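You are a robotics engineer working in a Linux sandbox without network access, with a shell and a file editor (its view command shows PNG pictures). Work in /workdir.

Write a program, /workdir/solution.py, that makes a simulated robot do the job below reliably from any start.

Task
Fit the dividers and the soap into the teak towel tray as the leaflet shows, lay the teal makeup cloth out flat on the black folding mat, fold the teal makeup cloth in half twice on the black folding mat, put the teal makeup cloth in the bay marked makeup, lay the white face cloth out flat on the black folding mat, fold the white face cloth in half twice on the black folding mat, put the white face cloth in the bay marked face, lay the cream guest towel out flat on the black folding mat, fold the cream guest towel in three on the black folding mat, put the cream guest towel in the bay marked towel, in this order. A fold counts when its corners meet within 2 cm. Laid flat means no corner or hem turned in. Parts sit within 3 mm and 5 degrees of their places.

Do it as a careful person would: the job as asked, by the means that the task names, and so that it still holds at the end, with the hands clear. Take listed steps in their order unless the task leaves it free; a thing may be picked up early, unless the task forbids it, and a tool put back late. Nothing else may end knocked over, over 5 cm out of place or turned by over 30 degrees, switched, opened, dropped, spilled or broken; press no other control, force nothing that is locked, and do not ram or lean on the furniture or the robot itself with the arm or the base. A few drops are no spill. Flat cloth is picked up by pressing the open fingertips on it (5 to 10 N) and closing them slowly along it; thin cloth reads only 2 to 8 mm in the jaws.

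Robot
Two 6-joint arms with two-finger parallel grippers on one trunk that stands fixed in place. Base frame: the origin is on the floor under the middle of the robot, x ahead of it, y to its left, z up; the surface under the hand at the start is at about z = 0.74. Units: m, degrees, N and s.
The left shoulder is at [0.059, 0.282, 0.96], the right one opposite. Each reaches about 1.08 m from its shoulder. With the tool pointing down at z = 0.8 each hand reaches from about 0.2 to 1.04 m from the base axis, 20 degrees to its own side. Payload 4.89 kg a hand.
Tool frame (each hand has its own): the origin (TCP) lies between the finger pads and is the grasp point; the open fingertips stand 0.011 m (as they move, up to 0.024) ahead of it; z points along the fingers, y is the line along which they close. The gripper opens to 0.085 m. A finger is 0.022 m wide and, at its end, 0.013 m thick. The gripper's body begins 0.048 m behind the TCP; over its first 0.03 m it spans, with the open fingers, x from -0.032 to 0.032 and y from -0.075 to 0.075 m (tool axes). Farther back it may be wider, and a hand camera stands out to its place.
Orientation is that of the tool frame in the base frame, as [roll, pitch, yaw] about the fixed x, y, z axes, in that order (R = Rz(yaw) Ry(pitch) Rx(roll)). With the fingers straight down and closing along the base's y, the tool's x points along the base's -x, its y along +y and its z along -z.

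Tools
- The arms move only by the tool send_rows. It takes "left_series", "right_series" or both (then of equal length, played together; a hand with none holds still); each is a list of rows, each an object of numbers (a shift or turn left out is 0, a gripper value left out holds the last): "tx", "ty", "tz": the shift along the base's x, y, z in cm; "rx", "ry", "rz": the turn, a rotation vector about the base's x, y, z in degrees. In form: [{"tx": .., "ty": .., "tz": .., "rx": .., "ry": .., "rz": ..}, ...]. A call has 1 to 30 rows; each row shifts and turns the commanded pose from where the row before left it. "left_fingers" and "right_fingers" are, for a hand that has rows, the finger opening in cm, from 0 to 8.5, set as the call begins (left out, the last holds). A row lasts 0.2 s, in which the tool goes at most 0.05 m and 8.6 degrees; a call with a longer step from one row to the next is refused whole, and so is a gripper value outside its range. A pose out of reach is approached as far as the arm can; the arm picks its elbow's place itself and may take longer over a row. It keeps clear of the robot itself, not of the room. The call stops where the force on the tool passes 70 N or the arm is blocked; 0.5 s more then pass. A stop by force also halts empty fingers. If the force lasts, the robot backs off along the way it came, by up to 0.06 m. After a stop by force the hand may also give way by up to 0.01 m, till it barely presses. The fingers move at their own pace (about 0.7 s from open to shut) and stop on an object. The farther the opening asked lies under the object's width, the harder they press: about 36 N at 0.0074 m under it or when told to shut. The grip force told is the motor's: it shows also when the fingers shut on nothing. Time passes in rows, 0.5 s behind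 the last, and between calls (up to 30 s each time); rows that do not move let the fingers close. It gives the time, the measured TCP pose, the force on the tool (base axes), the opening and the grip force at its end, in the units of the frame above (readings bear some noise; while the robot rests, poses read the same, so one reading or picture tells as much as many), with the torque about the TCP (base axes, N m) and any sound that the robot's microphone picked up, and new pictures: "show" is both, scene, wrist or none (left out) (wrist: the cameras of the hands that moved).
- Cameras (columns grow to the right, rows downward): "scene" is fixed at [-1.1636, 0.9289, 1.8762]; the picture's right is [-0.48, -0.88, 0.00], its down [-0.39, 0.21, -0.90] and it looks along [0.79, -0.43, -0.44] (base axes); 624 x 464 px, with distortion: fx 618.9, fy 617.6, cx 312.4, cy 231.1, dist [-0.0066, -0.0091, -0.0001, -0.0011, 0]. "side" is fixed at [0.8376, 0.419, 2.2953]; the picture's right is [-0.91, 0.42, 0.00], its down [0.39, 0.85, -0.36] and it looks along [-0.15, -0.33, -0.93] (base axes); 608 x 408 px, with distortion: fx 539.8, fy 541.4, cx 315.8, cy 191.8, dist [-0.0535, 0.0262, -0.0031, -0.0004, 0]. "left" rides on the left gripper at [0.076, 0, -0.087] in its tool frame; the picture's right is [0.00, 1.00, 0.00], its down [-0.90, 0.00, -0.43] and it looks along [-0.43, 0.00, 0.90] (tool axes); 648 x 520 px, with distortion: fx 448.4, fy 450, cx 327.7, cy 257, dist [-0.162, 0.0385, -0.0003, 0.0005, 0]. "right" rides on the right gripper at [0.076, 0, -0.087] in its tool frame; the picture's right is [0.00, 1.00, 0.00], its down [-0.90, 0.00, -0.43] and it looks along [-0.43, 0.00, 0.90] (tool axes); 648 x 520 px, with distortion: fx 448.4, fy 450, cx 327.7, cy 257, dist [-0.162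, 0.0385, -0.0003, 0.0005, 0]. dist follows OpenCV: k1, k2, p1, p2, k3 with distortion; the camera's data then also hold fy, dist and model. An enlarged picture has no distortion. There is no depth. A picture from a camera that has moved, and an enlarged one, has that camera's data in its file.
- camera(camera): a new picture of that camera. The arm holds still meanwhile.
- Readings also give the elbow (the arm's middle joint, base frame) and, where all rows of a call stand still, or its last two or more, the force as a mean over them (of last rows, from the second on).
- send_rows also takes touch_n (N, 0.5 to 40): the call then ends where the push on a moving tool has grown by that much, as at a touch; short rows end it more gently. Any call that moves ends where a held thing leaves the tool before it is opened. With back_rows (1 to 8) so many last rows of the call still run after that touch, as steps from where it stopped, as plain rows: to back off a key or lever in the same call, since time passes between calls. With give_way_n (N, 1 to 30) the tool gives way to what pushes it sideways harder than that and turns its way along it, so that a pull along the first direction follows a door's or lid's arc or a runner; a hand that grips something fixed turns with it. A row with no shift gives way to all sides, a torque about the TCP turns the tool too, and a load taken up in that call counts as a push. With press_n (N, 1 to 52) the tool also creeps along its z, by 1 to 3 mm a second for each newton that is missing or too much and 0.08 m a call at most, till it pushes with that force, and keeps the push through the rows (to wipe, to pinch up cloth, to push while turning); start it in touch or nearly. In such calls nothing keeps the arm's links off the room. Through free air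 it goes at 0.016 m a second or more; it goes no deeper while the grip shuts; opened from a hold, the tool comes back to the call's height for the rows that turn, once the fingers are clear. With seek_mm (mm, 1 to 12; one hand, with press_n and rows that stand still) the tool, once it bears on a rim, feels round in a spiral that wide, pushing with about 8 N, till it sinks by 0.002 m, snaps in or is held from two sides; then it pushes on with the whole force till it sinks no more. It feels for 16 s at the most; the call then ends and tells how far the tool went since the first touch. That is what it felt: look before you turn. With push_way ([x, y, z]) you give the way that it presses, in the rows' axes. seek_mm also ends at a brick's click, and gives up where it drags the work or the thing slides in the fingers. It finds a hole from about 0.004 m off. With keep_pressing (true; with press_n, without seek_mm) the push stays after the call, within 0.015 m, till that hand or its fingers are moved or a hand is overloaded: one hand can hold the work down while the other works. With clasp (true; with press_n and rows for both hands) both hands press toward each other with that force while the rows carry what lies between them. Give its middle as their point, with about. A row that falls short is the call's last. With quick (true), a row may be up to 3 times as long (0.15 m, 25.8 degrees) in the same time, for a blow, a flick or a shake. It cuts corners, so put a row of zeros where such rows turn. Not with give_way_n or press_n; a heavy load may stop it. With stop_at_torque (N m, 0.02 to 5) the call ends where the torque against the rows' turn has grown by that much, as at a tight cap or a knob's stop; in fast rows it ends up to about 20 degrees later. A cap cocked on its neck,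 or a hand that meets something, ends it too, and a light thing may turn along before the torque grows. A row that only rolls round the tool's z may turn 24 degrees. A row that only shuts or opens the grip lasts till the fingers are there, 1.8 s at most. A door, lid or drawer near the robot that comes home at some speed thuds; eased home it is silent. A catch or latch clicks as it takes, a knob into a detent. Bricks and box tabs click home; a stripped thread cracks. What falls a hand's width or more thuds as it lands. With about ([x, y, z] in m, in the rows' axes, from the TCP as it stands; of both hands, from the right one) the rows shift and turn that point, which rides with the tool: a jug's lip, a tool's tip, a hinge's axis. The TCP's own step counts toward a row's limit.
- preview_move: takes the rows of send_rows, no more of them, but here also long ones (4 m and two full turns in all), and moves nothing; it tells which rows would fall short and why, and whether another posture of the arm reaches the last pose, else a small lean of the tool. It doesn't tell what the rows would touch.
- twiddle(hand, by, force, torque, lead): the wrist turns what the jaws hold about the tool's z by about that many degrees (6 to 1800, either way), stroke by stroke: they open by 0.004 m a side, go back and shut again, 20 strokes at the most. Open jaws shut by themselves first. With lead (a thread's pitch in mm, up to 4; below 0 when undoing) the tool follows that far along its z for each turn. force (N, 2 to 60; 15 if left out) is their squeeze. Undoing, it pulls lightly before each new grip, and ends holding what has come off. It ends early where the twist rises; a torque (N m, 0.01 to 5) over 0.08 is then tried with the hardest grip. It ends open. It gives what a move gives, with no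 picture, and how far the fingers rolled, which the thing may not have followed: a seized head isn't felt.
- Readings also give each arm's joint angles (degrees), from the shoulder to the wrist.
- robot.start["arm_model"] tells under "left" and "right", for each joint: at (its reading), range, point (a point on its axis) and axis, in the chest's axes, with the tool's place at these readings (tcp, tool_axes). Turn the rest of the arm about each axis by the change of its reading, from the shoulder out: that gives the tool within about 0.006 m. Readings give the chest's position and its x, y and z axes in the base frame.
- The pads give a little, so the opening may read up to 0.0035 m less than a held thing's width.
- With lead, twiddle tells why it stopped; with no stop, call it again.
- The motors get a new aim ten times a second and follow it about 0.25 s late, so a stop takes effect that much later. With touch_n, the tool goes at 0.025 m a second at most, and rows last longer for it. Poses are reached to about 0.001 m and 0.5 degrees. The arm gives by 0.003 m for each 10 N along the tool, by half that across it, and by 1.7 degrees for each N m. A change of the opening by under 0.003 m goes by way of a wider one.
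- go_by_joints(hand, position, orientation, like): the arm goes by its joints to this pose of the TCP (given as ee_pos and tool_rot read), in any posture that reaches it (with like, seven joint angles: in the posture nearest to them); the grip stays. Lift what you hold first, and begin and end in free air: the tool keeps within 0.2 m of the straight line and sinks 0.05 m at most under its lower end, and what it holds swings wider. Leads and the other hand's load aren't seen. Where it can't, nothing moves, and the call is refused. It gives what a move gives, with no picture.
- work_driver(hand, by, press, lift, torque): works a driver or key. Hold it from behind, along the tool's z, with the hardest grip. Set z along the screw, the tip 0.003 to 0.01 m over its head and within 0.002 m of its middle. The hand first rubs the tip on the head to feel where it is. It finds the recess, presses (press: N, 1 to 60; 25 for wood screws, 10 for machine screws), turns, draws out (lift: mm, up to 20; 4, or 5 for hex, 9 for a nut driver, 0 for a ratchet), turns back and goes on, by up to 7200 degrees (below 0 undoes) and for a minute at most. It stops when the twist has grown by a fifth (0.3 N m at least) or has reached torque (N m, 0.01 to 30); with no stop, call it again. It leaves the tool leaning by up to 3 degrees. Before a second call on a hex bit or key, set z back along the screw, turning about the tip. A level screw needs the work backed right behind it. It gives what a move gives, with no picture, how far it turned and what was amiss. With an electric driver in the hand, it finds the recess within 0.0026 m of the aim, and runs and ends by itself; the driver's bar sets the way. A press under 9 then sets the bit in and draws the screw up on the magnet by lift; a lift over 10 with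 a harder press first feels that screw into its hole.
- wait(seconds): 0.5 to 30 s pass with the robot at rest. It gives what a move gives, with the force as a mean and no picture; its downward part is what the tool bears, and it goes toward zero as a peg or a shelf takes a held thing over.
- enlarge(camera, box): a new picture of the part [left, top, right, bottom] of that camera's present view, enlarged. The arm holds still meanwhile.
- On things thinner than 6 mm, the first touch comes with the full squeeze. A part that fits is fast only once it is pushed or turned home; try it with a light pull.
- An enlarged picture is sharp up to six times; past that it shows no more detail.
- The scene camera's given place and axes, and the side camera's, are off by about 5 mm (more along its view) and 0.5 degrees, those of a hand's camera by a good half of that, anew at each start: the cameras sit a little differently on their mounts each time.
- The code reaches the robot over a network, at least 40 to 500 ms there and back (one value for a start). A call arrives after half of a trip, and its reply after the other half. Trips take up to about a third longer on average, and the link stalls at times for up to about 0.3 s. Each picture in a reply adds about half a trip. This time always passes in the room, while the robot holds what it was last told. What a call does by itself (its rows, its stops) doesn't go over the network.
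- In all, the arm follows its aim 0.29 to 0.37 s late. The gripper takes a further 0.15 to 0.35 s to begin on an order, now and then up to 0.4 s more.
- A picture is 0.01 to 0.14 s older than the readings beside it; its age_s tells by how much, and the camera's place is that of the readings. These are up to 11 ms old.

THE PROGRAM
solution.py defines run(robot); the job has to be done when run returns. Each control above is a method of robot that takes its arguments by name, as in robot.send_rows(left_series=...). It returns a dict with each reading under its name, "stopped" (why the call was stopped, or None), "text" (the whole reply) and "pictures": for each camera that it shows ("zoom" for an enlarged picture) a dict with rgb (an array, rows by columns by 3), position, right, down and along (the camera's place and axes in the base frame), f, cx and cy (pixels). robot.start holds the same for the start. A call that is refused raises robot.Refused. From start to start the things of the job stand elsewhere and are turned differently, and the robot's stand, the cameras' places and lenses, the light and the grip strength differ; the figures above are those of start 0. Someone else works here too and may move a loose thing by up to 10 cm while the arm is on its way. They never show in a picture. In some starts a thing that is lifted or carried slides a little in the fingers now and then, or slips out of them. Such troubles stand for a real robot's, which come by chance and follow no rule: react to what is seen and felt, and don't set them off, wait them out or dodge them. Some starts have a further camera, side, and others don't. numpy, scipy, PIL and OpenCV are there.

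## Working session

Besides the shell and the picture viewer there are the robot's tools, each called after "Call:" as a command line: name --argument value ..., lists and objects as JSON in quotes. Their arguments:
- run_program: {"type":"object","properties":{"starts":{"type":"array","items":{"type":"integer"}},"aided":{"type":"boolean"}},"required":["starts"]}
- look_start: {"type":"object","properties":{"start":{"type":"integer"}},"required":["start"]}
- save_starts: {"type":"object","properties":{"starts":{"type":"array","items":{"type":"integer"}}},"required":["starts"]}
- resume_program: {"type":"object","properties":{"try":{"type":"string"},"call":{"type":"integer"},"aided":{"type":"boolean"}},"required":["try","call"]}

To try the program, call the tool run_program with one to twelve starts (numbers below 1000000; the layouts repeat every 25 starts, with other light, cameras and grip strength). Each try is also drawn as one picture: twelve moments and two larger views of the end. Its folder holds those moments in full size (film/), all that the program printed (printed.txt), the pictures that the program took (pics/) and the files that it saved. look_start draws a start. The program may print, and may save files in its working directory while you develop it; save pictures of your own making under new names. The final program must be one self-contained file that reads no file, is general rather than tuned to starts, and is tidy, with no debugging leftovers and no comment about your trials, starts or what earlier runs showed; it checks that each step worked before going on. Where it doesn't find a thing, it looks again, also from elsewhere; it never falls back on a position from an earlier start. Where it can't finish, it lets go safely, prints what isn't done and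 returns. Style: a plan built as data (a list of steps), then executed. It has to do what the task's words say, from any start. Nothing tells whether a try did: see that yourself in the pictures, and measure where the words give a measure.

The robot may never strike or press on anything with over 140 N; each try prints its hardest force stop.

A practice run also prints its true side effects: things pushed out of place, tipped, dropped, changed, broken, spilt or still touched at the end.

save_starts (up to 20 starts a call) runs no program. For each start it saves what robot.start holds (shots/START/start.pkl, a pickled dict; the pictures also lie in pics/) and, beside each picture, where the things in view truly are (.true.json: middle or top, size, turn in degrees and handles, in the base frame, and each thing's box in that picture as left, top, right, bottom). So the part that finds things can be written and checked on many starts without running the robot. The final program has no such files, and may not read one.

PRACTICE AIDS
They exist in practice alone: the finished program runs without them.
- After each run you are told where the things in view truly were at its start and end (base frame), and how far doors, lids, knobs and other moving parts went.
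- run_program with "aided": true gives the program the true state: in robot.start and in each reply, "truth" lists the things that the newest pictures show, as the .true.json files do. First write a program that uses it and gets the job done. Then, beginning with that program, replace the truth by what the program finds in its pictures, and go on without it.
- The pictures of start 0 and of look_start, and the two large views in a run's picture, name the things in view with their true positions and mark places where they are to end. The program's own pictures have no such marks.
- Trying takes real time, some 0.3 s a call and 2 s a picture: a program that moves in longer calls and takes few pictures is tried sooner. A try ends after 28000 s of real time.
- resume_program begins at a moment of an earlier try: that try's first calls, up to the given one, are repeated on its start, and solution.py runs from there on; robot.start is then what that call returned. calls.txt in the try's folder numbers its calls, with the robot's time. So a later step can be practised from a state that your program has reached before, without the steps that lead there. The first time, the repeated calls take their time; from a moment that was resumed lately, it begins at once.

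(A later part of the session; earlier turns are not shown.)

```bash
cd /workdir; cat solution.py; cat dev/core.py; cat dev/p1_motion.py
```

```text
import sys,os; sys.path.insert(0,'/workdir/dev')
import core,dbg,truth,numpy as np,itertools
from core import *
STARTS=[0,1,2,3,4,6,7,9,11,14,15,19]
SECOND=[dict(second='across',w2=0.044,w2b=0.042,inset2=0.006),
        dict(second='over',w2=0.048,low2=0.006,height=0.008),
        dict(second='diag',w2=0.048,low2=0.018,height=0,skew2=35),
        dict(second='across',w2=0.038,w2b=0.055,inset2=0.010),
        dict(second='one',w2=0.052,low2=0.012,height=0.009)]
STOW=[dict(w3=0.058,flip=True,low=0.014),dict(w3=0.058,flip=False,low=0.008),dict(w3=0.068,flip=True,low=0.010)]
def run(robot):
    spy=dbg.Spy(robot); dbg.hook(core,spy); n=STARTS.index(dbg.layout()) if dbg.layout() in STARTS else dbg.layout()
    core.dice=np.random.default_rng(n); dbg.LIMIT[0]=1100
    def main():
        a=Arms(spy); e=Eyes(a); e.calibrate(); t=TrayWork(a,e); w=ClothWork(a,e,t); dbg.snaps(core,spy,a,e)
        def attempt(f,*args):
            try: f(*args); return True
            except Trouble as x: spy.say('TROUBLE',f.__name__,x); print(f.__name__,str(x)[:40],end='; '); a.clear_away()
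        if not os.environ.get('NORIGID'):
          for part in (LONG,SHORT,SOAP): attempt(t.fit,part) or attempt(t.fit,part) or attempt(t.fit,part)
        else: t.find_tray()
        if n==0 and not os.environ.get('FAKE'):
            for dy in (0.1,-0.1):
                try: spy.save(e.view('right',np.array([1.05,-0.43+dy]),0.3,0,0.87,55).rgb,'leaflet')
                except Trouble: pass
        k=3*n
        for i,(cloth,times) in enumerate(((CREAM,1),(TEAL,1),(WHITE,1)) if n%2 else ((TEAL,2),(WHITE,2))):
            while times>0:
                core.V.clear(); core.V.update(SECOND[k%5]); core.V.update(STOW[(n//2+i)%3]); k+=cloth is not CREAM
                spy.say('CLOTH',cloth.name,core.V); dbg.TAG[0]='heap'
                if not attempt(w.lay_flat,cloth,20): continue
                dbg.TAG[0]='flat'
                good=attempt(w.fold_in_three if cloth is CREAM else w.fold_twice,cloth); dbg.TAG[0]='pick'
                times=max(times-1,0 if good or os.environ.get('FAKE') else 1)
            attempt(w.stow,cloth)
        a.travel({h:e.parked(h) for h in HANDS})
    dbg.guarded(spy,main)
import dbg
exec(compile(dbg.build(),'core_src','exec'))
import itertools

import cv2
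import numpy as np
from scipy import ndimage, optimize, spatial
from scipy.spatial.transform import Rotation

HANDS = ("left", "right")
SIDE = {"left": 1, "right": -1}
OTHER = {"left": "right", "right": "left"}

# The robot (m).
TIP = 0.024                                  # shut fingertips ahead of the TCP
WRIST = 0.242                                # wrist centre behind the TCP
ARM_LENGTH = 0.805                           # usable distance from shoulder to first wrist joint
LENS = np.array([0.076, 0.0, -0.087])        # hand camera in the tool frame
WIDE = 0.085
LEANS = [s * t for t in (0, 2, 4, 6, 8, 10, 13, 16, 20, 24, 28, 32) for s in (1, -1)][1:]
FINGERS_DOWN = Rotation.from_euler("xyz", [180, 0, 180], degrees=True)


def note(*a):
    pass


def draw(*a, **k):
    pass


def snap(*a, **k):
    pass


class Trouble(Exception):
    """A move or a check went wrong; the step may be tried again."""


class Short(Trouble):
    """An arm did not get as far as it was told to."""


# ---------------------------------------------------------------- geometry

def unit(v):
    return np.asarray(v, float) / max(np.linalg.norm(v), 1e-9)


def heading(v):
    return np.degrees(np.arctan2(v[1], v[0]))


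def way(angle):
    return np.array([np.cos(np.radians(angle)), np.sin(np.radians(angle))])


def across(v):
    return np.array([-v[1], v[0]])


def wrap(angle, period=360):
    return (angle + period / 2) % period - period / 2


def pose(xy, z, yaw=0.0, lean=(0.0, 0.0)):
    """Fingertip point, turn about the vertical and the level way the fingers lean (degrees).

    At yaw 0 the jaws close along y and the camera is on the robot's side of the hand."""
    return np.array([xy[0], xy[1], z, yaw, lean[0], lean[1]], float)


def shifted(q, xy=(0.0, 0.0), z=0.0):
    return q + pose(xy, z)


def rotation_of(q):
    return (Rotation.from_rotvec([q[5], -q[4], 0], degrees=True)
            * Rotation.from_euler("z", q[3], degrees=True) * FINGERS_DOWN)


def tcp_of(q):
    return q[:3] - rotation_of(q).apply([0, 0, TIP])


def shoulder(hand):
    return np.array([0.06, 0.42 * SIDE[hand], 0.96])


def wrist_of(hand, q):
    """Wrist centre, second and first wrist joint, and the shoulder joint in the forearm's plane."""
    axis = rotation_of(q).apply([0, 0, 1])
    wrist = q[:3] - (WRIST + TIP) * axis
    out = (wrist - shoulder(hand))[:2]
    turn = heading(out) + SIDE[hand] * np.degrees(np.arcsin(min(1, 0.134 / np.linalg.norm(out))))
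    normal = np.append(across(way(turn)), 0)
    second = wrist - 0.1 * unit(np.cross(axis, normal))
    return wrist, second, second + 0.134 * SIDE[hand] * normal, shoulder(hand)


def arm_stretch(hand, q):
    first, root = wrist_of(hand, q)[2:]
    return np.linalg.norm(first - root)


def arm_spheres(hand, q):
    """Rows of (x, y, z, radius) that roughly fill the hand, its camera and plug, the wrist and the forearm."""
    wrist, second, first, root = wrist_of(hand, q)
    half = (first - root) / 2
    up = unit(np.cross(half, np.cross([0, 0, 1], half)))
    elbow = root + half + up * np.sqrt(max(0, 0.41 ** 2 - half @ half))
    x, y, z = rotation_of(q).as_matrix().T
    body = q[:3] - 0.09 * z
    links = [(q[:3] - 0.01 * z, body, 0.016), (body - 0.04 * y, body + 0.04 * y, 0.03), (body, wrist - 0.02 * z, 0.042),
             (body, tcp_of(q) + LENS[0] * x + LENS[2] * z, 0.028), (body - 0.034 * x, body - 0.034 * x - 0.05 * z, 0.016),
             (wrist, second, 0.055), (second, first, 0.055), (first, elbow, 0.05)]
    return np.vstack([np.c_[np.linspace(a, b, 7), np.full(7, radius)] for a, b, radius in links])


def gap_between(a, b):
    return (spatial.distance.cdist(a[:, :3], b[:, :3]) - a[:, 3:] - b[:, 3]).min()


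def arm_gap(poses):
    """The room left between the two arms."""
    return gap_between(*(arm_spheres(h, poses[h]) for h in HANDS))


def wrist_roll(hand, q):
    """The angle of the arm's last joint."""
    wrist, second = wrist_of(hand, q)[:2]
    return q[3] + wrap(heading(rotation_of(q).inv().apply(second - wrist)) - q[3])


def in_reach(hand, q, length=ARM_LENGTH):
    return arm_stretch(hand, q) < length and abs(wrist_roll(hand, q)) < 168


def leaned(hand, q, along=None, length=ARM_LENGTH):
    """The pose, leaned just far enough to be in reach (away from the shoulder, or along a line)."""
    out = unit(q[:2] - shoulder(hand)[:2])
    step = out if along is None else along * np.sign(along @ out)
    q = q.copy()
    for _ in range(45):
        if arm_stretch(hand, q) < length:
            break
        q[4:] += step
    return q


def paired(poses, lines=None, above=0.0):
    """Both poses, leaned as little as will keep them in reach and clear of each other.

    Each hand leans along its line only. The poses stay good that far above. None if no lean will do."""
    def usable(h, q):
        return in_reach(h, q) and in_reach(h, shifted(q, z=above))

    if all(usable(h, q) for h, q in poses.items()) and arm_gap(poses) > 0.015:
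        return poses
    apart = unit(poses["left"][:2] - poses["right"][:2])
    choices = []
    for h in HANDS:
        ways = [lines[h]] if lines else [apart, unit(poses[h][:2] - shoulder(h)[:2])]
        tried = [(t * t, poses[h] + pose((0, 0), 0, 0, t * w)) for w in ways for t in LEANS]
        choices.append([(cost, q, arm_spheres(h, q)) for cost, q in tried if usable(h, q)])
    for left, right in sorted(itertools.product(*choices), key=lambda pair: pair[0][0] + pair[1][0]):
        if gap_between(left[2], right[2]) > 0.015:
            return {"left": left[1], "right": right[1]}


# ---------------------------------------------------------------- moving

class Arms:
    """Moves both hands through fingertip poses and keeps the newest readings."""

    def __init__(self, robot):
        self.robot = robot
        self.reading = robot.start
        self.aim = {h: pose((0, 0), 0) for h in HANDS}
        for h in HANDS:
            self.aim[h] = self.measured(h)

    def call(self, name, **arguments):
        try:
            reply = getattr(self.robot, name)(**arguments)
        except self.robot.Refused as refusal:
            raise Trouble(f"{name} was refused: {refusal}")
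        if "left_ee_pos" in reply:
            self.reading = reply
        return reply

    def tool(self, hand):
        return (np.array(self.reading[hand + "_ee_pos"]),
                Rotation.from_euler("xyz", self.reading[hand + "_tool_rot"], degrees=True))

    def measured(self, hand):
        tcp, turn = self.tool(hand)
        axis = turn.apply([0, 0, 1])
        lean = unit(axis[:2]) * np.degrees(np.arccos(np.clip(-axis[2], -1, 1)))
        upright = Rotation.from_rotvec([-lean[1], lean[0], 0], degrees=True) * turn
        yaw = heading(-upright.apply([1, 0, 0]))
        yaw = self.aim[hand][3] + wrap(yaw - self.aim[hand][3])
        tip = tcp + TIP * axis
        return pose(tip, tip[2], yaw, lean)

    def width(self, hand):
        return self.reading[hand + "_grip_width"]

    def force(self, hand):
        return np.array(self.reading[hand + "_force"])

    def go(self, paths, speed=0.24, fingers=None, rest=0, **options):
        """Takes each hand through its list of poses, in step. Returns whether a touch ended it."""
        paths = {h: np.atleast_2d(p) for h, p in paths.items()}
        still = {h: (p == self.aim[h]).all() for h, p in paths.items()}
        track = {h: [self.aim[h] if still[h] else self.measured(h)] for h in paths}
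        for i in range(max(len(p) for p in paths.values())):
            legs = {h: (track[h][-1], p[min(i, len(p) - 1)]) for h, p in paths.items()}
            count = 1
            for a, b in legs.values():
                turn = np.hypot(b[3] - a[3], np.linalg.norm(b[4:] - a[4:]))
                length = np.linalg.norm(b[:3] - a[:3])
                count = max(count, turn / 8, length / (0.2 * speed),
                            (length + TIP * np.radians(np.linalg.norm(b[4:] - a[4:]))) / 0.049)
            for h, (a, b) in legs.items():
                track[h] += list(np.linspace(a, b, int(np.ceil(count)) + 1)[1:])
        for poses in track.values():
            poses += [poses[-1]] * rest
        total = len(next(iter(track.values()))) - 1
        size = int(np.ceil(total / np.ceil(total / 30)))
        for first in range(0, total, size):
            part = {h: poses[first:first + size + 1] for h, poses in track.items()}
            arguments = {h + "_series": [row_between(a, b) for a, b in zip(p, p[1:])] for h, p in part.items()}
            arguments.update({h + "_fingers": round(100 * w, 2) for h, w in (fingers or {}).items() if first == 0})
            stopped = self.call("send_rows", **arguments, **options)["stopped"]
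            astray = False
            for h, p in part.items():
                self.aim[h] = p[-1]
                now = self.measured(h)
                off = np.linalg.norm(now[:3] - p[-1][:3]) > 0.012 or np.abs(now[3:] - p[-1][3:]).max() > 4
                if stopped or off or "press_n" in options:
                    self.aim[h] = now
                astray |= off and "press_n" not in options
            if stopped and "as much as was asked" in stopped:
                return True
            if stopped:
                raise Trouble(stopped)
            if astray:
                snap("short", arguments)
                raise Short("an arm fell short of its aim")
        return False

    def travel(self, goals, **options):
        """A free move by the first route on which the arms keep clear of each other; tried higher up if it fails."""
        end = {**self.aim, **goals}
        for rise in (0, 0.08, 0.16):
            now = dict(self.aim)
            high = {h: leaned(h, pose(q, min(q[2] + rise, 1.1), q[3])) for h, q in now.items()} if rise else now
            wide = [{h: shifted(q[h], (-0.04, 0.13 * SIDE[h])) for h in HANDS} for q in (high, end)]
            routes = [[end], [{**high, "left": end["left"]}, end], [{**high, "right": end["right"]}, end],
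                      [wide[1], end], [*wide, end]]

            def room(route):
                return min(arm_gap({h: a[h] + t * (b[h] - a[h]) for h in HANDS})
                           for a, b in zip([high] + route, route) for t in np.linspace(0.1, 1, 8))

            route = next((r for r in routes if room(r) > 0.015 + rise / 2), None) or max(routes, key=room)
            try:
                return self.go({h: [stop[h] for stop in [high] * bool(rise) + route] for h in HANDS}, **options)
            except Short:
                if rise > 0.1:
                    raise

    def settle(self, hand, q):
        """Repeats a short move until the hand reads as standing just there."""
        for _ in range(4):
            self.go({hand: q + 1e-9 * (self.aim[hand] == q)}, speed=0.08, rest=1)
            miss = self.measured(hand) - q
            note("settle", 1000 * miss[:3], miss[3:])
            if np.abs(miss[:3]).max() < 0.0005 and np.abs(miss[3:]).max() < 0.2:
                break

    def clear_away(self):
        """Opens the hands and lifts them, as far as they will go."""
        for attempt in (lambda: self.stay(HANDS, fingers={h: min(WIDE, self.width(h) + 0.015) for h in HANDS}),
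                        *(lambda h=h: self.go({h: leaned(h, shifted(self.aim[h], z=max(0, 0.9 - self.aim[h][2])))})
                          for h in HANDS)):
            try:
                attempt()
            except Trouble:
                pass

    def stay(self, hands, rows=1, **options):
        return self.go({h: self.aim[h] for h in hands}, rest=rows - 1, **options)


def row_between(a, b):
    shift = 100 * (tcp_of(b) - tcp_of(a))
    turn = (rotation_of(b) * rotation_of(a).inv()).as_rotvec(degrees=True)
    return {k: round(float(v), 4) for k, v in zip(("tx", "ty", "tz", "rx", "ry", "rz"), (*shift, *turn))}
```

```bash
cd /workdir; cat dev/p2_vision.py dev/p3_eyes.py
```

```text
# ---------------------------------------------------------------- seeing

TABLE = 0.74

# Hand-camera pixels that the open fingers and the gripper cover, as parts of the picture's size.
GRIPPER_SHADOW = [[(0, 0.76), (0.10, 0.68), (0.19, 0.58), (0.29, 0.58), (0.30, 0.72), (0.24, 0.96), (0, 1)],
                  [(1, 0.76), (0.91, 0.68), (0.82, 0.58), (0.72, 0.58), (0.70, 0.72), (0.77, 0.96), (1, 1)],
                  [(0, 0.95), (1, 0.95), (1, 1), (0, 1)]]


class View:
    """One picture with its camera. Colours are (brightness, red, blue) logs against the table's."""

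    def __init__(self, picture, mount=np.zeros(6)):
        self.rgb = picture["rgb"]
        self.told = (np.array(picture["position"], float),
                     Rotation.from_matrix([picture["right"], picture["down"], picture["along"]]))
        self.place, self.axes = self.camera(mount)
        self.focal = np.array([picture["f"], picture.get("fy", picture["f"])], float)
        self.centre = np.array([picture["cx"], picture["cy"]], float)
        self.dist = np.array(picture.get("dist", np.zeros(5)), float)
        self.size = np.array(self.rgb.shape[1::-1])
        hidden = np.zeros(self.rgb.shape[:2], np.uint8)
        for outline in GRIPPER_SHADOW:
            cv2.fillPoly(hidden, [(np.array(outline) * self.size).astype(np.int32)], 1)
        self.clear = hidden == 0
        smooth = log_colours(cv2.GaussianBlur(self.rgb.astype(np.float32), (0, 0), 3))[self.clear]
        smooth = smooth[smooth[:, 0] > np.log(35)]
        table = np.median(smooth[smooth[:, 2] >= np.quantile(smooth[:, 2], 0.85)], axis=0)
        table = np.median(smooth[np.abs(smooth - table)[:, 1:].max(1) < 0.045], axis=0)
        self.colour = log_colours(cv2.GaussianBlur(self.rgb.astype(np.float32), (0, 0), 0.7)) - table

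    def camera(self, mount):
        """The camera's place and axes, corrected by a shift and a turn on its mount."""
        place, turn = self.told
        return place + turn.inv().apply(mount[:3]), (Rotation.from_rotvec(mount[3:]) * turn).as_matrix()

    def pixels(self, points):
        local = (np.asarray(points, float) - self.place) @ self.axes.T
        x, y = np.moveaxis(local[..., :2] / np.maximum(local[..., 2:], 1e-3), -1, 0)
        k1, k2, p1, p2, k3 = self.dist
        r = np.minimum(x * x + y * y, 2.0)
        gain = 1 + r * (k1 + r * (k2 + r * k3))
        bent = np.stack([x * gain + 2 * p1 * x * y + p2 * (r + 2 * x * x),
                         y * gain + p1 * (r + 2 * y * y) + 2 * p2 * x * y], -1)
        return bent * self.focal + self.centre

    def sample(self, points):
        """Colours at a grid of points in space, and whether each is in clear view."""
        uv = self.pixels(points).astype(np.float32)
        colour = cv2.remap(self.colour, uv, None, cv2.INTER_LINEAR)
        return colour, cv2.remap(self.clear.astype(np.uint8), uv, None, cv2.INTER_NEAREST) > 0

    def edges(self, points, outward, contrast, reach):
        """Where the contrast falls most steeply near each point: which points have such an edge, and its rays."""
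        steps = np.linspace(-reach - 0.002, reach + 0.002, 2 * int((reach + 0.002) / 0.00025) + 1)
        lines = points[:, None] + steps[:, None] * outward[:, None]
        shade = cv2.remap(self.rgb.astype(np.float32) @ np.float32(contrast), self.pixels(lines).astype(np.float32),
                          None, cv2.INTER_CUBIC)
        pixel = np.linalg.norm(points.mean(0) - self.place) / self.focal[0]
        fall = -ndimage.gaussian_filter1d(shade, max(2, 0.9 * pixel / 0.00025), axis=1, order=1)
        best = 6 + fall[:, 6:-6].argmax(1)
        before, peak, after = (fall[np.arange(len(points)), best + k] for k in (-1, 0, 1))
        offset = steps[best] + 0.00025 * np.clip((after - before) / (4 * peak - 2 * before - 2 * after + 1e-9), -1, 1)
        good = self.sample(lines)[1].all(1) & (peak * pixel / 0.00025 > 3.5) & (peak >= np.maximum(before, after))
        return good, ((points + offset[:, None] * outward - self.place) @ self.axes.T)[good]


def log_colours(rgb):
    r, g, b = np.moveaxis(np.log(rgb + 2), -1, 0)
    return np.stack([g, r - g, b - g], -1)


class Chart:
    """A view redrawn from straight above on a level plane: rows run along x, columns along y."""

    def __init__(self, view, middle, half, z, cell=0.001):
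        self.cell = cell
        self.origin = np.asarray(middle, float) - half
        rows, columns = (2 * np.asarray(half) / cell).astype(int)
        self.xy = self.origin + cell * np.moveaxis(np.mgrid[:rows, :columns], 0, -1)
        colour, self.seen = view.sample(np.dstack([self.xy, np.full((rows, columns), z)]))
        self.light, self.red, self.blue = np.moveaxis(colour, -1, 0)

    def box(self, middle, half, yaw=0.0):
        d = self.xy - middle
        return (np.abs(d @ way(yaw)) < half[0]) & (np.abs(d @ way(yaw + 90)) < half[1])

    def blobs(self, mask, least, trim=0.003, bridge=0.003):
        """The mask's filled patches of at least that area, the largest first."""
        mask = (mask & self.seen).astype(np.uint8)
        for operation, size in ((cv2.MORPH_OPEN, trim), (cv2.MORPH_CLOSE, bridge)):
            n = int(size / self.cell) | 1
            mask = cv2.morphologyEx(mask, operation, cv2.getStructuringElement(cv2.MORPH_ELLIPSE, (n, n)))
        contours = cv2.findContours(mask, cv2.RETR_EXTERNAL, cv2.CHAIN_APPROX_NONE)[0]
        found = [Blob(self, c) for c in contours if cv2.contourArea(c) * self.cell ** 2 > least]
        return sorted(found, key=lambda blob: -blob.area)


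class Blob:
    """A patch on a chart; its outline runs anticlockwise as seen from above."""

    def __init__(self, chart, contour):
        self.chart = chart
        self.mask = cv2.drawContours(np.zeros(chart.seen.shape, np.uint8), [contour], -1, 1, -1) > 0
        self.area = self.mask.sum() * chart.cell ** 2
        self.middle = chart.xy[self.mask].mean(0)
        points = chart.origin + chart.cell * contour[:, 0, ::-1]
        if cv2.contourArea(points.astype(np.float32), True) < 0:
            points = points[::-1]
        points = ndimage.gaussian_filter1d(points, 1.0, axis=0, mode="wrap")
        ring = np.vstack([points, points[:1]])
        walked = np.append(0, np.cumsum(np.linalg.norm(np.diff(ring, axis=0), axis=1)))
        marks = np.arange(0, walked[-1], 0.001)
        self.outline = np.stack([np.interp(marks, walked, ring[:, k]) for k in (0, 1)], -1)
        self.whole = not (self.mask & ~ndimage.binary_erosion(chart.seen, iterations=3)).any()

    def covers(self, xy):
        i, j = np.round((xy - self.chart.origin) / self.chart.cell).astype(int)
        return 0 <= i < self.mask.shape[0] and 0 <= j < self.mask.shape[1] and self.mask[i, j]

    def exit(self, start, direction):
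        """The last point of the outline on a line through the start."""
        near = self.outline[np.abs((self.outline - start) @ across(direction)) < 0.004]
        return start + direction * ((near - start) @ direction).max(initial=0)

    def rectangle(self):
        """Corners of the tightest rectangle round the patch, anticlockwise."""
        corners = cv2.boxPoints(cv2.minAreaRect((1000 * self.outline).astype(np.float32))) / 1000
        return corners.astype(float)[np.argsort([heading(c - corners.mean(0)) for c in corners])]


def is_wood(c):
    return (c.red > 0.17) & (c.red - c.blue > 0.47)


def is_teal(c):
    return (c.red < -0.06) & (c.red + c.blue < -0.2)


def is_pale(c):
    return (c.red > 0.07) & (c.red < 0.36) & (c.blue < -0.08) & (c.light - 1.5 * c.blue > 0.25)


def yellowish(c, margin):
    core = ndimage.binary_opening(is_pale(c) & (cv2.GaussianBlur(c.blue, (0, 0), 2) < -0.205), iterations=7)
    return ndimage.binary_dilation(core, iterations=margin)


def is_white(c):
    return is_pale(c) & ~yellowish(c, 6)


def is_cream(c):
    return is_pale(c) & (c.blue > -0.6) & yellowish(c, 25)


def stretch_of(outline, first, last):
    return np.roll(outline, -first, 0)[:(last - first) % len(outline) + 1]


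class Line:
    """The straight line through a stretch of outline, but for that part of it at either end."""

    def __init__(self, points, skip=0.1):
        cut = int(skip * len(points))
        middle = points[cut:len(points) - cut].mean(0)
        along = np.linalg.svd(points[cut:len(points) - cut] - middle, full_matrices=False)[2][0]
        self.along = along * np.sign(along @ (points[-1] - points[0]))
        self.start, self.end = (middle + self.along * ((p - middle) @ self.along) for p in (points[0], points[-1]))
        self.length = np.linalg.norm(self.end - self.start)
        self.bend = np.ptp((points - middle) @ across(self.along))

    def meet(self, other):
        normal = across(other.along)
        return self.end + self.along * ((other.start - self.end) @ normal) / (self.along @ normal or 1e-9)


class Corner:
    """Where two straight sides of an outline meet, and how far short of that point the outline stays."""

    def __init__(self, outline, before, after):
        self.before, self.after = before, after
        self.angle = 180 - wrap(heading(after.along) - heading(before.along))
        self.point = before.meet(after)
        if np.linalg.norm(outline - self.point, axis=1).min() > 0.026 or not 55 < self.angle < 135:
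            self.point = (before.end + after.start) / 2
        gaps = np.linalg.norm(outline - self.point, axis=1)
        self.index, self.blunt = gaps.argmin(), gaps.min()
        self.squareness = (np.exp(-((self.angle - 90) / 19) ** 2) * min(1, min(before.length, after.length) / 0.055)
                           * np.interp(self.blunt, (0.005, 0.025), (1, 0.6)))


def corners_of(blob):
    """The outward corners between the straight sides of a patch's outline, in order."""
    outline = blob.outline
    rough = cv2.approxPolyDP((1000 * outline).astype(np.float32), 2, True)[:, 0] / 1000
    marks = sorted(set(spatial.distance.cdist(rough, outline).argmin(1)))
    while len(marks) > 3:
        joined = [Line(stretch_of(outline, a, b)) for a, b in zip(np.roll(marks, 1), np.roll(marks, -1))]
        bends = [line.bend / (0.004 + 0.025 * line.length) for line in joined]
        if min(bends) > 1:
            break
        del marks[np.argmin(bends)]
    sides = [Line(stretch_of(outline, a, b)) for a, b in zip(marks, np.roll(marks, -1))]
    sides = [side for side in sides if side.length > 0.036]
    corners = [Corner(outline, a, b) for a, b in zip(sides, sides[1:] + sides[:1]) if np.linalg.norm(a.end - b.start) < 0.055]
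    return [corner for corner in corners if corner.angle < 155]


def tips_of(blob, span=20):
    """The points at which a patch's outline juts out: each with the way inward and its angle."""
    p = blob.outline
    ahead, behind = np.roll(p, -span, 0) - p, np.roll(p, span, 0) - p
    angle = (heading(behind.T) - heading(ahead.T)) % 360
    sharpest = ndimage.minimum_filter1d(angle, 2 * span - 5, mode="wrap")
    return [(p[i], unit(ahead[i] + behind[i]), angle[i]) for i in np.flatnonzero((angle == sharpest) & (angle < 160))]


class Box:
    """An upright box: its middle and turn on the table, its half sizes and the heights of its foot and top."""

    def __init__(self, middle, yaw, half, foot, top):
        self.middle, self.yaw, self.half, self.foot, self.top = np.array(middle, float), yaw, np.array(half), foot, top
        self.support = 0.0

    def at(self, along, aside=0.0):
        return self.middle + along * way(self.yaw) + aside * way(self.yaw + 90)

    def distance(self, xy):
        local = np.array([way(self.yaw), way(self.yaw + 90)]) @ (xy - self.middle)
        return np.linalg.norm(np.maximum(np.abs(local) - self.half, 0))

    def silhouette(self, eye):
        """Points on the outline that the box shows to a camera, and the side that each belongs to."""
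        points, sides = [], []
        for side in range(4):
            out, reach, span = way(self.yaw + 90 * side), self.half[side % 2], self.half[1 - side % 2]
            z = self.foot if (eye[:2] - self.middle) @ out > reach else self.top
            for t in np.linspace(-1, 1, max(8, int(span / 0.003))) * (0.95 * span - 0.0015):
                points.append([*(self.middle + reach * out + t * across(out)), z])
                sides.append(side)
        return np.array(points), np.array(sides)

    def fit(self, views, contrast, reaches=(0.01, 0.004, 0.002), mounts=None):
        """Moves the box onto the edges that the views show.

        With mounts, one for each view, these are corrected too. Sets support: the part of the outline found."""
        free = [] if mounts is None else list({id(m): m for m in mounts}.values())
        for reach in reaches:
            found, total = [], 0
            for view in views:
                points, sides = self.silhouette(view.place)
                outward = np.c_[way(self.yaw + 90 * sides).T, np.zeros(len(sides))]
                good, rays = view.edges(points, outward, contrast, reach)
                found.append((rays, points[good, 2], sides[good]))
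                total += view.sample(points[None])[1].sum()

            def misses(values):
                for k, mount in enumerate(free):
                    mount[:] = values[3 + 6 * k:9 + 6 * k] / 1000
                gaps = [(values[:3] - guess[:3]) / 100, values[3:] / 10]
                for k, (view, (rays, z, sides)) in enumerate(zip(views, found)):
                    if free:
                        view.place, view.axes = view.camera(mounts[k])
                    sight = rays @ view.axes
                    xy = view.place[:2] + sight[:, :2] * ((z - view.place[2]) / sight[:, 2])[:, None]
                    out = way(values[2] + 90 * sides).T
                    gaps.append(((1000 * xy - values[:2]) * out).sum(1) - 1000 * self.half[sides % 2])
                return np.concatenate(gaps)

            guess = np.concatenate([1000 * self.middle, [self.yaw], *(1000 * m for m in free)])
            values = optimize.least_squares(misses, guess, loss="cauchy", f_scale=200 * reach, max_nfev=40).x
            self.gaps = misses(values)[len(values):]
            self.middle, self.yaw = values[:2] / 1000, values[2]
        self.support = (np.abs(self.gaps) < 1.2).sum() / max(total, 1)
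        sides = np.concatenate([sides for _, _, sides in found])
        for side in (0, 1):
            ahead, behind = (self.gaps[sides == side + k] for k in (0, 2))
            if min(len(ahead), len(behind)) > 2:
                self.middle += way(self.yaw + 90 * side) * (np.median(ahead) - np.median(behind)) / 2000
        return self


def best_place(chart, pattern, yaws, allowed=True):
    """Where a pattern suits the chart best: its score, middle and turn.

    The pattern lists masks, each with the half sizes of the rectangle it should fill and of a hole in that."""
    size = int(max(np.linalg.norm(outer) for _, outer, _ in pattern) / chart.cell) + 1
    xy = chart.cell * np.moveaxis(np.mgrid[-size:size + 1, -size:size + 1], 0, -1)
    best = (-1.0, None, None)
    for yaw in yaws:
        local = np.abs(xy @ np.array([way(yaw), way(yaw + 90)]).T)
        score = 0
        for mask, outer, hole in pattern:
            part = np.float32((local < outer).all(-1) & ~(local < hole).all(-1))
            score += cv2.filter2D(np.where(chart.seen, mask, np.float32(0.5)), -1, part / part.sum(),
                                  borderType=cv2.BORDER_CONSTANT)
        score = ndimage.uniform_filter(score, 3) * allowed / len(pattern)
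        index = np.unravel_index(score.argmax(), score.shape)
        if score[index] > best[0]:
            best = (float(score[index]), chart.xy[index], float(yaw))
    return best


def ringed(mask, half, gap=0.0):
    """The pattern of a rectangle of that mask with none of it round about."""
    return [(mask, half, 0), (~mask, np.add(half, gap + 0.01), np.add(half, gap))]


def is_mat(c):
    return (c.light < 0.05) & (np.abs(c.red - 0.12) < 0.07) & (np.abs(c.blue + 0.1) < 0.07)


MAT = 0.743
MAT_HALF = np.array([0.145, 0.19])
DARK_ON_BLUE = (0, -0.4, -0.6)
WOOD_ON_BLUE = (0.6, 0, -0.6)


def lookout(hand, target, distance, yaw=0.0, z=TABLE, slant=0.0):
    """The pose in reach from which the clear part of the hand's picture shows the target most steeply."""
    sight = np.array([-0.25, 0, 0.968])
    out = unit(np.asarray(target) - shoulder(hand)[:2])
    for tilt in range(0, 60, 2):
        q = pose((0, 0), 0, yaw, tilt * out + (slant - 14.5) * way(yaw))
        turn = rotation_of(q)
        q[:3] = np.append(target, z) - turn.apply(distance * sight + LENS - (0, 0, TIP))
        if arm_stretch(hand, q) < ARM_LENGTH - 0.01:
            break
    return q


class Eyes:
    """The two hand cameras, and the mat by which they are calibrated."""

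    def __init__(self, arms):
        self.arms = arms
        self.mounts = {h: np.zeros(6) for h in HANDS}
        self.mat = np.array([0.6, 0.0])

    def parked(self, hand, *busy):
        """A pose beside the mat and beside the places where the other hand will be busy."""
        aside = max(SIDE[hand] * xy[1] for xy in (self.mat, *busy)) + 0.42
        return pose((max(self.mat[0] - 0.2, 0.4), SIDE[hand] * min(aside, 0.75)), 1.02, -60 * SIDE[hand])

    def take(self, hand):
        return View(self.arms.call("camera", camera=hand)["pictures"][hand], self.mounts[hand])

    def view(self, hand, target, *how):
        self.arms.travel({hand: lookout(hand, target, *how), OTHER[hand]: self.parked(OTHER[hand], target)},
                         fingers={hand: WIDE})
        return self.take(hand)

    def find_mat(self):
        targets = [(0.55, 0.0), (0.6, -0.25), (0.6, 0.3)]
        for _ in range(7):
            target = targets.pop(0)
            targets.append(target)
            chart = Chart(self.view("left" if target[1] > -0.02 else "right", target, 0.62), target, (0.36, 0.52), MAT, 0.003)
            score, middle, yaw = best_place(chart, ringed(is_mat(chart), MAT_HALF), range(-12, 13, 3))
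            note("mat", score, middle, yaw)
            if score > 0.7 and chart.seen[chart.box(middle, MAT_HALF + 0.02, yaw)].all():
                return Box(middle, yaw, MAT_HALF, TABLE, MAT)
            if score > 0.55 and np.linalg.norm(middle - target) > 0.02:
                targets.insert(0, middle - (0.02, 0))
        raise Trouble("the mat is not in sight")

    def calibrate(self):
        """Finds the mat, and from several views of its edges how each camera sits on its hand."""
        mat = self.find_mat()
        self.mat = mat.middle
        shots = [(h, self.mat + (-0.03, aside * SIDE[h]), distance, yaw * SIDE[h]) for h in HANDS
                 for aside, distance, yaw in ((-0.09, 0.48, 35), (0.13, 0.40, -15), (0.14, 0.46, -100))]
        views = [self.view(*shot) for shot in shots]
        mat.fit(views, DARK_ON_BLUE, (0.016, 0.006, 0.003, 0.002), [self.mounts[shot[0]] for shot in shots])
        note("calibrated", mat.middle, mat.yaw, mat.support, np.median(np.abs(mat.gaps)), [1000 * m for m in self.mounts.values()])
        if mat.support < 0.5:
            raise Trouble("the mat's edges don't agree between the views")
        self.mat = mat.middle
```

```bash
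cd /workdir; cat dev/p4_parts.py
```

```text
# ---------------------------------------------------------------- the tray and its parts

TRAY_HALF = np.array([0.187, 0.163])
TRAY_FLOOR, TRAY_RIM = 0.746, 0.792
GREEN_ON_WHITE = (-1, 0, 0)


class Part:
    """A part's size, and its place and turn in the tray as the leaflet shows them."""

    def __init__(self, name, size, seat, turn):
        self.name, self.seat, self.turn = name, seat, turn
        self.length, self.width, self.height = size
        self.place = None

    def last_seen(self, tray):
        return tray.at(*self.usual) if self.place is None else self.place

    def free_holds(self, box):
        return self.holds


class Divider(Part):
    depth, play, push, usual = 0.021, 0.012, 12, (0.26, 0.03)

    def __init__(self, name, length, seat, turn, ribbed):
        super().__init__(name, (length, 0.006, 0.046), seat, turn)
        self.ribbed = ribbed
        self.holds = [(along, twist, 0.006) for along in ((-0.023, 0.023, -0.06, 0.06) if ribbed else (0, -0.02, 0.02))
                      for twist in (0, 180)]

    def spot(self, view, around, tray):
        chart = Chart(view, around, (0.2, 0.32), TABLE + 0.026, 0.002)
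        outside = ~chart.box(tray.middle, TRAY_HALF + 0.01, tray.yaw)
        score, middle, yaw = best_place(chart, ringed(is_wood(chart), (self.length / 2, 0.003), 0.012),
                                        np.arange(0, 180, 0.7 / self.length), outside)
        return score, Box(middle, yaw, (self.length / 2, self.width / 2), TABLE + 0.003, TABLE + 0.003 + self.height)

    def close_look(self, box):
        return box.middle, 0.2 + 0.4 * self.length, wrap(box.yaw + 90, 180)

    def measure(self, box, view):
        stands = [Box(box.middle, box.yaw, box.half, z, z + self.height) for z in (TABLE, TABLE + 0.0045)]
        box = min((b.fit([view], WOOD_ON_BLUE, (0.014, 0.006, 0.004, 0.004)) for b in stands),
                  key=lambda b: np.minimum(np.abs(b.gaps), 2).mean())
        if self.ribbed:
            woodness = []
            for side in (1, -1):
                z = box.foot if side * (view.place[:2] - box.middle) @ way(box.yaw + 90) > 0.003 else box.top - 0.004
                ribs = [[[*box.at(along, side * 0.0065), z] for along in (-0.006, -0.005, 0.005, 0.006)]]
                woodness.append((view.sample(np.array(ribs))[0] @ (0, 1, -1)).mean())
            note("ribs", woodness)
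            box.yaw += 180 * (woodness[1] > woodness[0])
        return box


class Soap(Part):
    depth, play, push, usual, ribbed = 0.023, 0.013, 6, (0.2, 0.3), False
    holds = [(0, 90, 0.072), (0, -90, 0.072), (0, 0, 0.046), (0, 180, 0.046)]

    def spot(self, view, around, tray, half=(0.24, 0.32), z=TABLE):
        chart = Chart(view, around, half, z + self.height, 0.0015)
        green = ndimage.binary_closing((chart.red < 0) & (chart.blue < -0.14), iterations=2)
        white = (np.abs(chart.red - 0.17) < 0.19) & (chart.blue < -0.08) & (chart.light - 1.5 * chart.blue > 0.25)
        score, middle, yaw = best_place(chart, [(green, (0.036, 0.008), 0), (white, (0.034, 0.02), (1, 0.012))], range(0, 180, 5))
        return score, Box(middle, yaw, (0.036, 0.0098), z + self.height, z + self.height)

    def close_look(self, box):
        return box.middle, 0.26, 0

    def measure(self, box, view):
        score, box = self.spot(view, box.middle, None, (0.09, 0.09), box.top - self.height)
        box.fit([view], GREEN_ON_WHITE, (0.003, 0.002))
        box.support *= score > 0.75
        return box


LONG = Divider("long divider", 0.357, (0, -0.006), 0, True)
SHORT = Divider("short divider", 0.157, (0, 0.076), 90, False)
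SOAP = Soap("soap", (0.072, 0.046, 0.03), (-0.150, -0.096), 90)


class Grip:
    """How a hand holds a part: turned how far against it, how far off its middle and leaning how far along the pads."""

    def __init__(self, part, hand, along, twist, width, lean):
        self.part, self.hand, self.along, self.twist, self.width, self.lean = part, hand, along, twist, width, lean
        self.depth = part.depth

    def pose(self, middle, top, yaw, tilt=0.0, askew=0.0):
        """The hand's pose for a place of the part's top; tilt lifts its front end, askew leans across the pads."""
        tool = wrap(yaw + self.twist)
        z = top - self.depth + self.along * np.radians(tilt)
        xy = middle + (self.along + self.depth * np.radians(tilt)) * way(tool)
        return pose(xy, z, tool, (self.lean + tilt) * way(tool) + askew * way(tool + 90))

    def correct(self, meant, reached):
        miss = reached - meant
        self.along += miss[:2] @ way(meant[3])
        self.lean += miss[4:] @ way(meant[3])
        self.depth -= miss[2]

    def reaches(self, *place, **lean):
        q = self.pose(*place, **lean)
        return in_reach(self.hand, q, 0.811) and in_reach(self.hand, shifted(q, z=0.025), 0.813)


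class TrayWork:
    """Fits the dividers and the soap into the tray."""

    def __init__(self, arms, eyes):
        self.arms, self.eyes = arms, eyes
        self.tray = None

    def find_tray(self):
        target = self.eyes.mat + (0.04, -0.38) if self.tray is None else self.tray.middle
        for distance in (0.54, 0.6, 0.54, 0.6):
            view = self.eyes.view("right", target - (0.015, 0), distance, 0, TRAY_RIM)
            chart = Chart(view, target, (0.34, 0.36), TRAY_RIM, 0.003)
            wood = is_wood(chart)
            rim = [(wood, TRAY_HALF, TRAY_HALF - 0.009), (~wood, TRAY_HALF + 0.012, TRAY_HALF + 0.002)]
            score, middle, yaw = best_place(chart, rim, range(-21, 22, 2))
            tray = Box(middle, yaw, TRAY_HALF, TABLE, TRAY_RIM).fit([view], WOOD_ON_BLUE)
            note("tray", score, tray.middle, tray.yaw, tray.support)
            if score > 0.68 and tray.support > 0.55 and np.linalg.norm(tray.middle - target) < 0.03:
                self.tray = tray
                return
            target = middle
        raise Trouble("the tray is not in sight")

    def find(self, part):
        """Searches the table for the part, then measures it from close by."""
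        areas = [self.tray.at(0.26, 0.03), self.eyes.mat + (0.2, -0.08), self.eyes.mat, self.tray.at(0.2, -0.25)]
        for around in sorted(areas, key=lambda a: np.linalg.norm(a - part.last_seen(self.tray))):
            hand = "right" if around[1] < 0.1 else "left"
            score, box = part.spot(self.eyes.view(hand, around, 0.52), around, self.tray)
            note("spot", part.name, score, box.middle, box.yaw)
            if score > 0.8:
                box = part.measure(box, self.eyes.view(hand, *part.close_look(box), box.top))
                note("found", part.name, box.middle, box.yaw, box.top, box.support)
                if box.support > 0.4:
                    return box
        raise Trouble(f"the {part.name} is not in sight")

    def goal(self, part, grip):
        """The part's middle, top and turn when it is home; a part without ribs may go in either way round."""
        turns = [self.tray.yaw + part.turn + half for half in ((0,) if part.ribbed else (0, 180))]
        yaw = min(turns, key=lambda turn: abs(wrap(turn + grip.twist + 10 * SIDE[grip.hand])))
        return self.tray.at(*part.seat), TRAY_FLOOR + part.height, yaw

    def choose_grip(self, part, box):
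        """The plainest grip in reach, how far askew it must begin, and whether it also serves in the tray."""
        options = [(2.5 * abs(askew) + 0.4 * abs(lean) + 80 * abs(hold[0]) + 40 * (hold[2] < part.holds[0][2])
                    + abs(wrap(box.yaw + hold[1] - 15)) / 30 + 3 * (hand == "left"), Grip(part, hand, *hold, lean), askew)
                   for hand in HANDS for hold in part.free_holds(box) for lean in range(-20, 21, 4)
                   for askew in range(-12, 13, 2)]
        best = None
        for cost, grip, askew in sorted(options, key=lambda option: option[0]):
            if best and cost > best[0] + 12:
                break
            if grip.reaches(box.middle, box.top, box.yaw, askew=askew):
                middle, top, yaw = self.goal(part, grip)
                if grip.width == part.holds[0][2] and grip.reaches(middle, top + 0.05, yaw):
                    return grip, askew, True
                best = best or (cost, grip, askew)
        if not best:
            raise Trouble(f"the {part.name} is out of reach")
        return best[1], best[2], False

    def pick_up(self, part, box, grip, askew):
        arms, hand = self.arms, grip.hand
        q = grip.pose(box.middle, box.top, box.yaw, askew=askew)
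        parked = self.eyes.parked(OTHER[hand], box.middle, self.tray.at(*part.seat))
        arms.travel({hand: leaned(hand, shifted(q, z=0.09)), OTHER[hand]: parked}, fingers={hand: WIDE})
        now = part.measure(box, self.eyes.take(hand))
        note("hover", now.middle, now.yaw, now.support)
        shift = now.middle - box.middle
        if now.support < 0.3 or abs(shift @ way(box.yaw + 90)) > 0.006 or abs(shift @ way(box.yaw)) > 0.004 + 0.04 * part.length:
            raise Trouble(f"the {part.name} has moved")
        if part is SOAP:
            q = shifted(q, shift)
        axis = rotation_of(q).apply([0, 0, 1])
        arms.go({hand: shifted(q, -0.03 * axis[:2], -0.03 * axis[2])}, fingers={hand: min(WIDE, grip.width + part.play)}, rest=2)
        if arms.go({hand: q}, speed=0.03, touch_n=5):
            raise Trouble(f"the fingers met something beside the {part.name}")
        arms.stay([hand], fingers={hand: 0})
        self.check_hold(part, grip)
        note("grasped", 1000 * (arms.measured(hand) - q)[:3], (arms.measured(hand) - q)[3:])
        grip.correct(q, arms.measured(hand))
        arms.go({hand: shifted(arms.measured(hand), z=0.025)}, speed=0.04)

    def check_hold(self, part, grip):
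        if not -0.0045 < self.arms.width(grip.hand) - grip.width < 0.003:
            raise Trouble(f"the {part.name} is not between the fingers")

    def carry(self, part, grip, middle, yaw):
        """Takes the held part to just above a place, high enough to pass over the tray and the rack."""
        hand = grip.hand
        end = grip.pose(middle, TRAY_RIM + 0.018 + part.height, yaw)
        start = self.arms.aim[hand].copy()
        start[2] = end[2]
        self.arms.go({hand: [leaned(hand, start, length=0.811), leaned(hand, (start + end) / 2, length=0.811), end]}, speed=0.16)
        self.check_hold(part, grip)

    def let_go(self, grip):
        arms, hand = self.arms, grip.hand
        arms.stay([hand], fingers={hand: min(WIDE, grip.width + grip.part.play * 0.7)})
        arms.go({hand: shifted(arms.aim[hand], z=0.035)}, speed=0.08)

    def set_down(self, part, grip):
        """Stands the held part on the mat, from where it can be taken afresh."""
        yaw = min((90, -90), key=lambda turn: abs(wrap(turn + grip.twist + 10 * SIDE[grip.hand])))
        self.carry(part, grip, self.eyes.mat, yaw)
        q = grip.pose(self.eyes.mat, MAT + part.height, yaw)
        self.arms.go({grip.hand: shifted(q, z=0.02)})
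        self.arms.go({grip.hand: shifted(q, z=-0.012)}, speed=0.03, touch_n=6)
        self.let_go(grip)
        part.place = self.eyes.mat

    def insert(self, part, grip):
        """Lowers the held part home. A divider goes in by one end first, which is then set against its wall."""
        arms, hand = self.arms, grip.hand
        middle, top, yaw = self.goal(part, grip)
        home = grip.pose(middle, top, yaw)
        if isinstance(part, Divider):
            end = np.sign(way(home[3]) @ way(self.tray.yaw + 135))
            tilt = -end * np.degrees(0.018 / part.length)
            nudge = 0.0025 * end * way(home[3])
            entered = grip.pose(middle - part.height * np.radians(tilt) * way(home[3]), TRAY_RIM + part.height, yaw, tilt)
            arms.settle(hand, shifted(entered, -nudge, 0.014))
            if arms.go({hand: shifted(entered, -nudge)}, speed=0.025, touch_n=6):
                raise Trouble(f"the {part.name}'s end missed its slot")
            note("entered", 1000 * (arms.measured(hand) - arms.aim[hand])[:3], (arms.measured(hand) - arms.aim[hand])[3:])
            path = [shifted(entered, nudge), shifted(entered, nudge * 1.01), shifted(home, nudge, 0.032),
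                    shifted(home, 0.7 * nudge, -0.01)]
        else:
            arms.go({hand: shifted(home, z=0.028)}, speed=0.1)
            arms.settle(hand, shifted(home, z=0.026))
            path = shifted(home, z=-0.008)
        arms.go({hand: path}, speed=0.025, touch_n=part.push)
        short = arms.measured(hand)[2] - home[2]
        note("inserted", part.name, 1000 * (arms.aim[hand] - home)[:3], (arms.aim[hand] - home)[3:])
        if short > 0.01:
            raise Trouble(f"the {part.name} did not go down")

    def press_home(self, part, hand):
        """Presses the part down with shut fingers and tells by their height whether it is seated."""
        arms = self.arms
        q = pose(self.tray.at(*part.seat), TRAY_FLOOR + part.height, arms.aim[hand][3], arms.aim[hand][4:] * 0)
        arms.go({hand: shifted(q, z=0.012)}, speed=0.06, fingers={hand: 0}, rest=3)
        arms.go({hand: shifted(q, z=-0.008)}, speed=0.025, touch_n=10)
        proud = arms.measured(hand)[2] - q[2]
        note("pressed", part.name, proud, arms.force(hand))
        arms.go({hand: shifted(q, z=0.05)})
        return abs(proud) < 0.003

    def soap_miss(self):
        """How far the soap lies off its place and turn, seen in one picture with the tray's corner."""
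        view = self.eyes.view("right", self.tray.at(*SOAP.seat) + (0.01, 0), 0.27, 0, TRAY_RIM)
        self.tray.fit([view], WOOD_ON_BLUE)
        seat, top = self.tray.at(*SOAP.seat), TRAY_FLOOR + SOAP.height
        box = SOAP.measure(Box(seat, 0, (0, 0), top, top), view)
        snap("truth", "green bath soap")
        note("pocket", 1000 * (box.middle - seat), wrap(box.yaw - self.tray.yaw - SOAP.turn, 180), box.support, self.tray.support)
        if box.support < 0.4:
            raise Trouble("the soap is not in its pocket")
        return box.middle - seat, wrap(box.yaw - self.tray.yaw - SOAP.turn, 180)

    def centre_soap(self):
        """Takes the soap up again in its pocket and shifts it, until it lies in the middle."""
        arms, hand = self.arms, "right"
        for _ in range(5):
            miss, turn = self.soap_miss()
            if np.linalg.norm(miss) < 0.0016 and abs(turn) < 2.5:
                return
            grip = Grip(SOAP, hand, *SOAP.holds[1], 0)
            q = grip.pose(self.tray.at(*SOAP.seat) + miss, TRAY_FLOOR + SOAP.height, self.tray.yaw + SOAP.turn + turn)
            arms.go({hand: shifted(q, z=0.035)})
            arms.settle(hand, shifted(q, z=0.03))
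            if arms.go({hand: q}, speed=0.03, touch_n=5):
                raise Trouble("the fingers met something beside the soap")
            open_at = arms.measured(hand)
            arms.stay([hand], fingers={hand: 0})
            self.check_hold(SOAP, grip)
            goal = open_at + pose(-miss, 0.003, -turn)
            arms.settle(hand, goal)
            arms.go({hand: shifted(goal, z=-0.003)}, speed=0.03)
            self.let_go(grip)
        raise Trouble("the soap won't lie in the middle of its pocket")

    def fit(self, part):
        self.find_tray()
        for _ in range(3):
            box = self.find(part)
            grip, askew, direct = self.choose_grip(part, box)
            note("grip", grip.hand, grip.along, grip.twist, grip.lean, askew, direct)
            self.pick_up(part, box, grip, askew)
            if direct:
                break
            self.set_down(part, grip)
        else:
            raise Trouble(f"no grip on the {part.name} will serve in the tray")
        try:
            middle, _, yaw = self.goal(part, grip)
            self.carry(part, grip, middle, yaw)
            self.insert(part, grip)
        except Trouble:
            self.check_hold(part, grip)
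            self.set_down(part, grip)
            raise
        self.let_go(grip)
        if isinstance(part, Divider) and not self.press_home(part, grip.hand):
            raise Trouble(f"the {part.name} is not seated")
        if part is SOAP:
            self.centre_soap()
```

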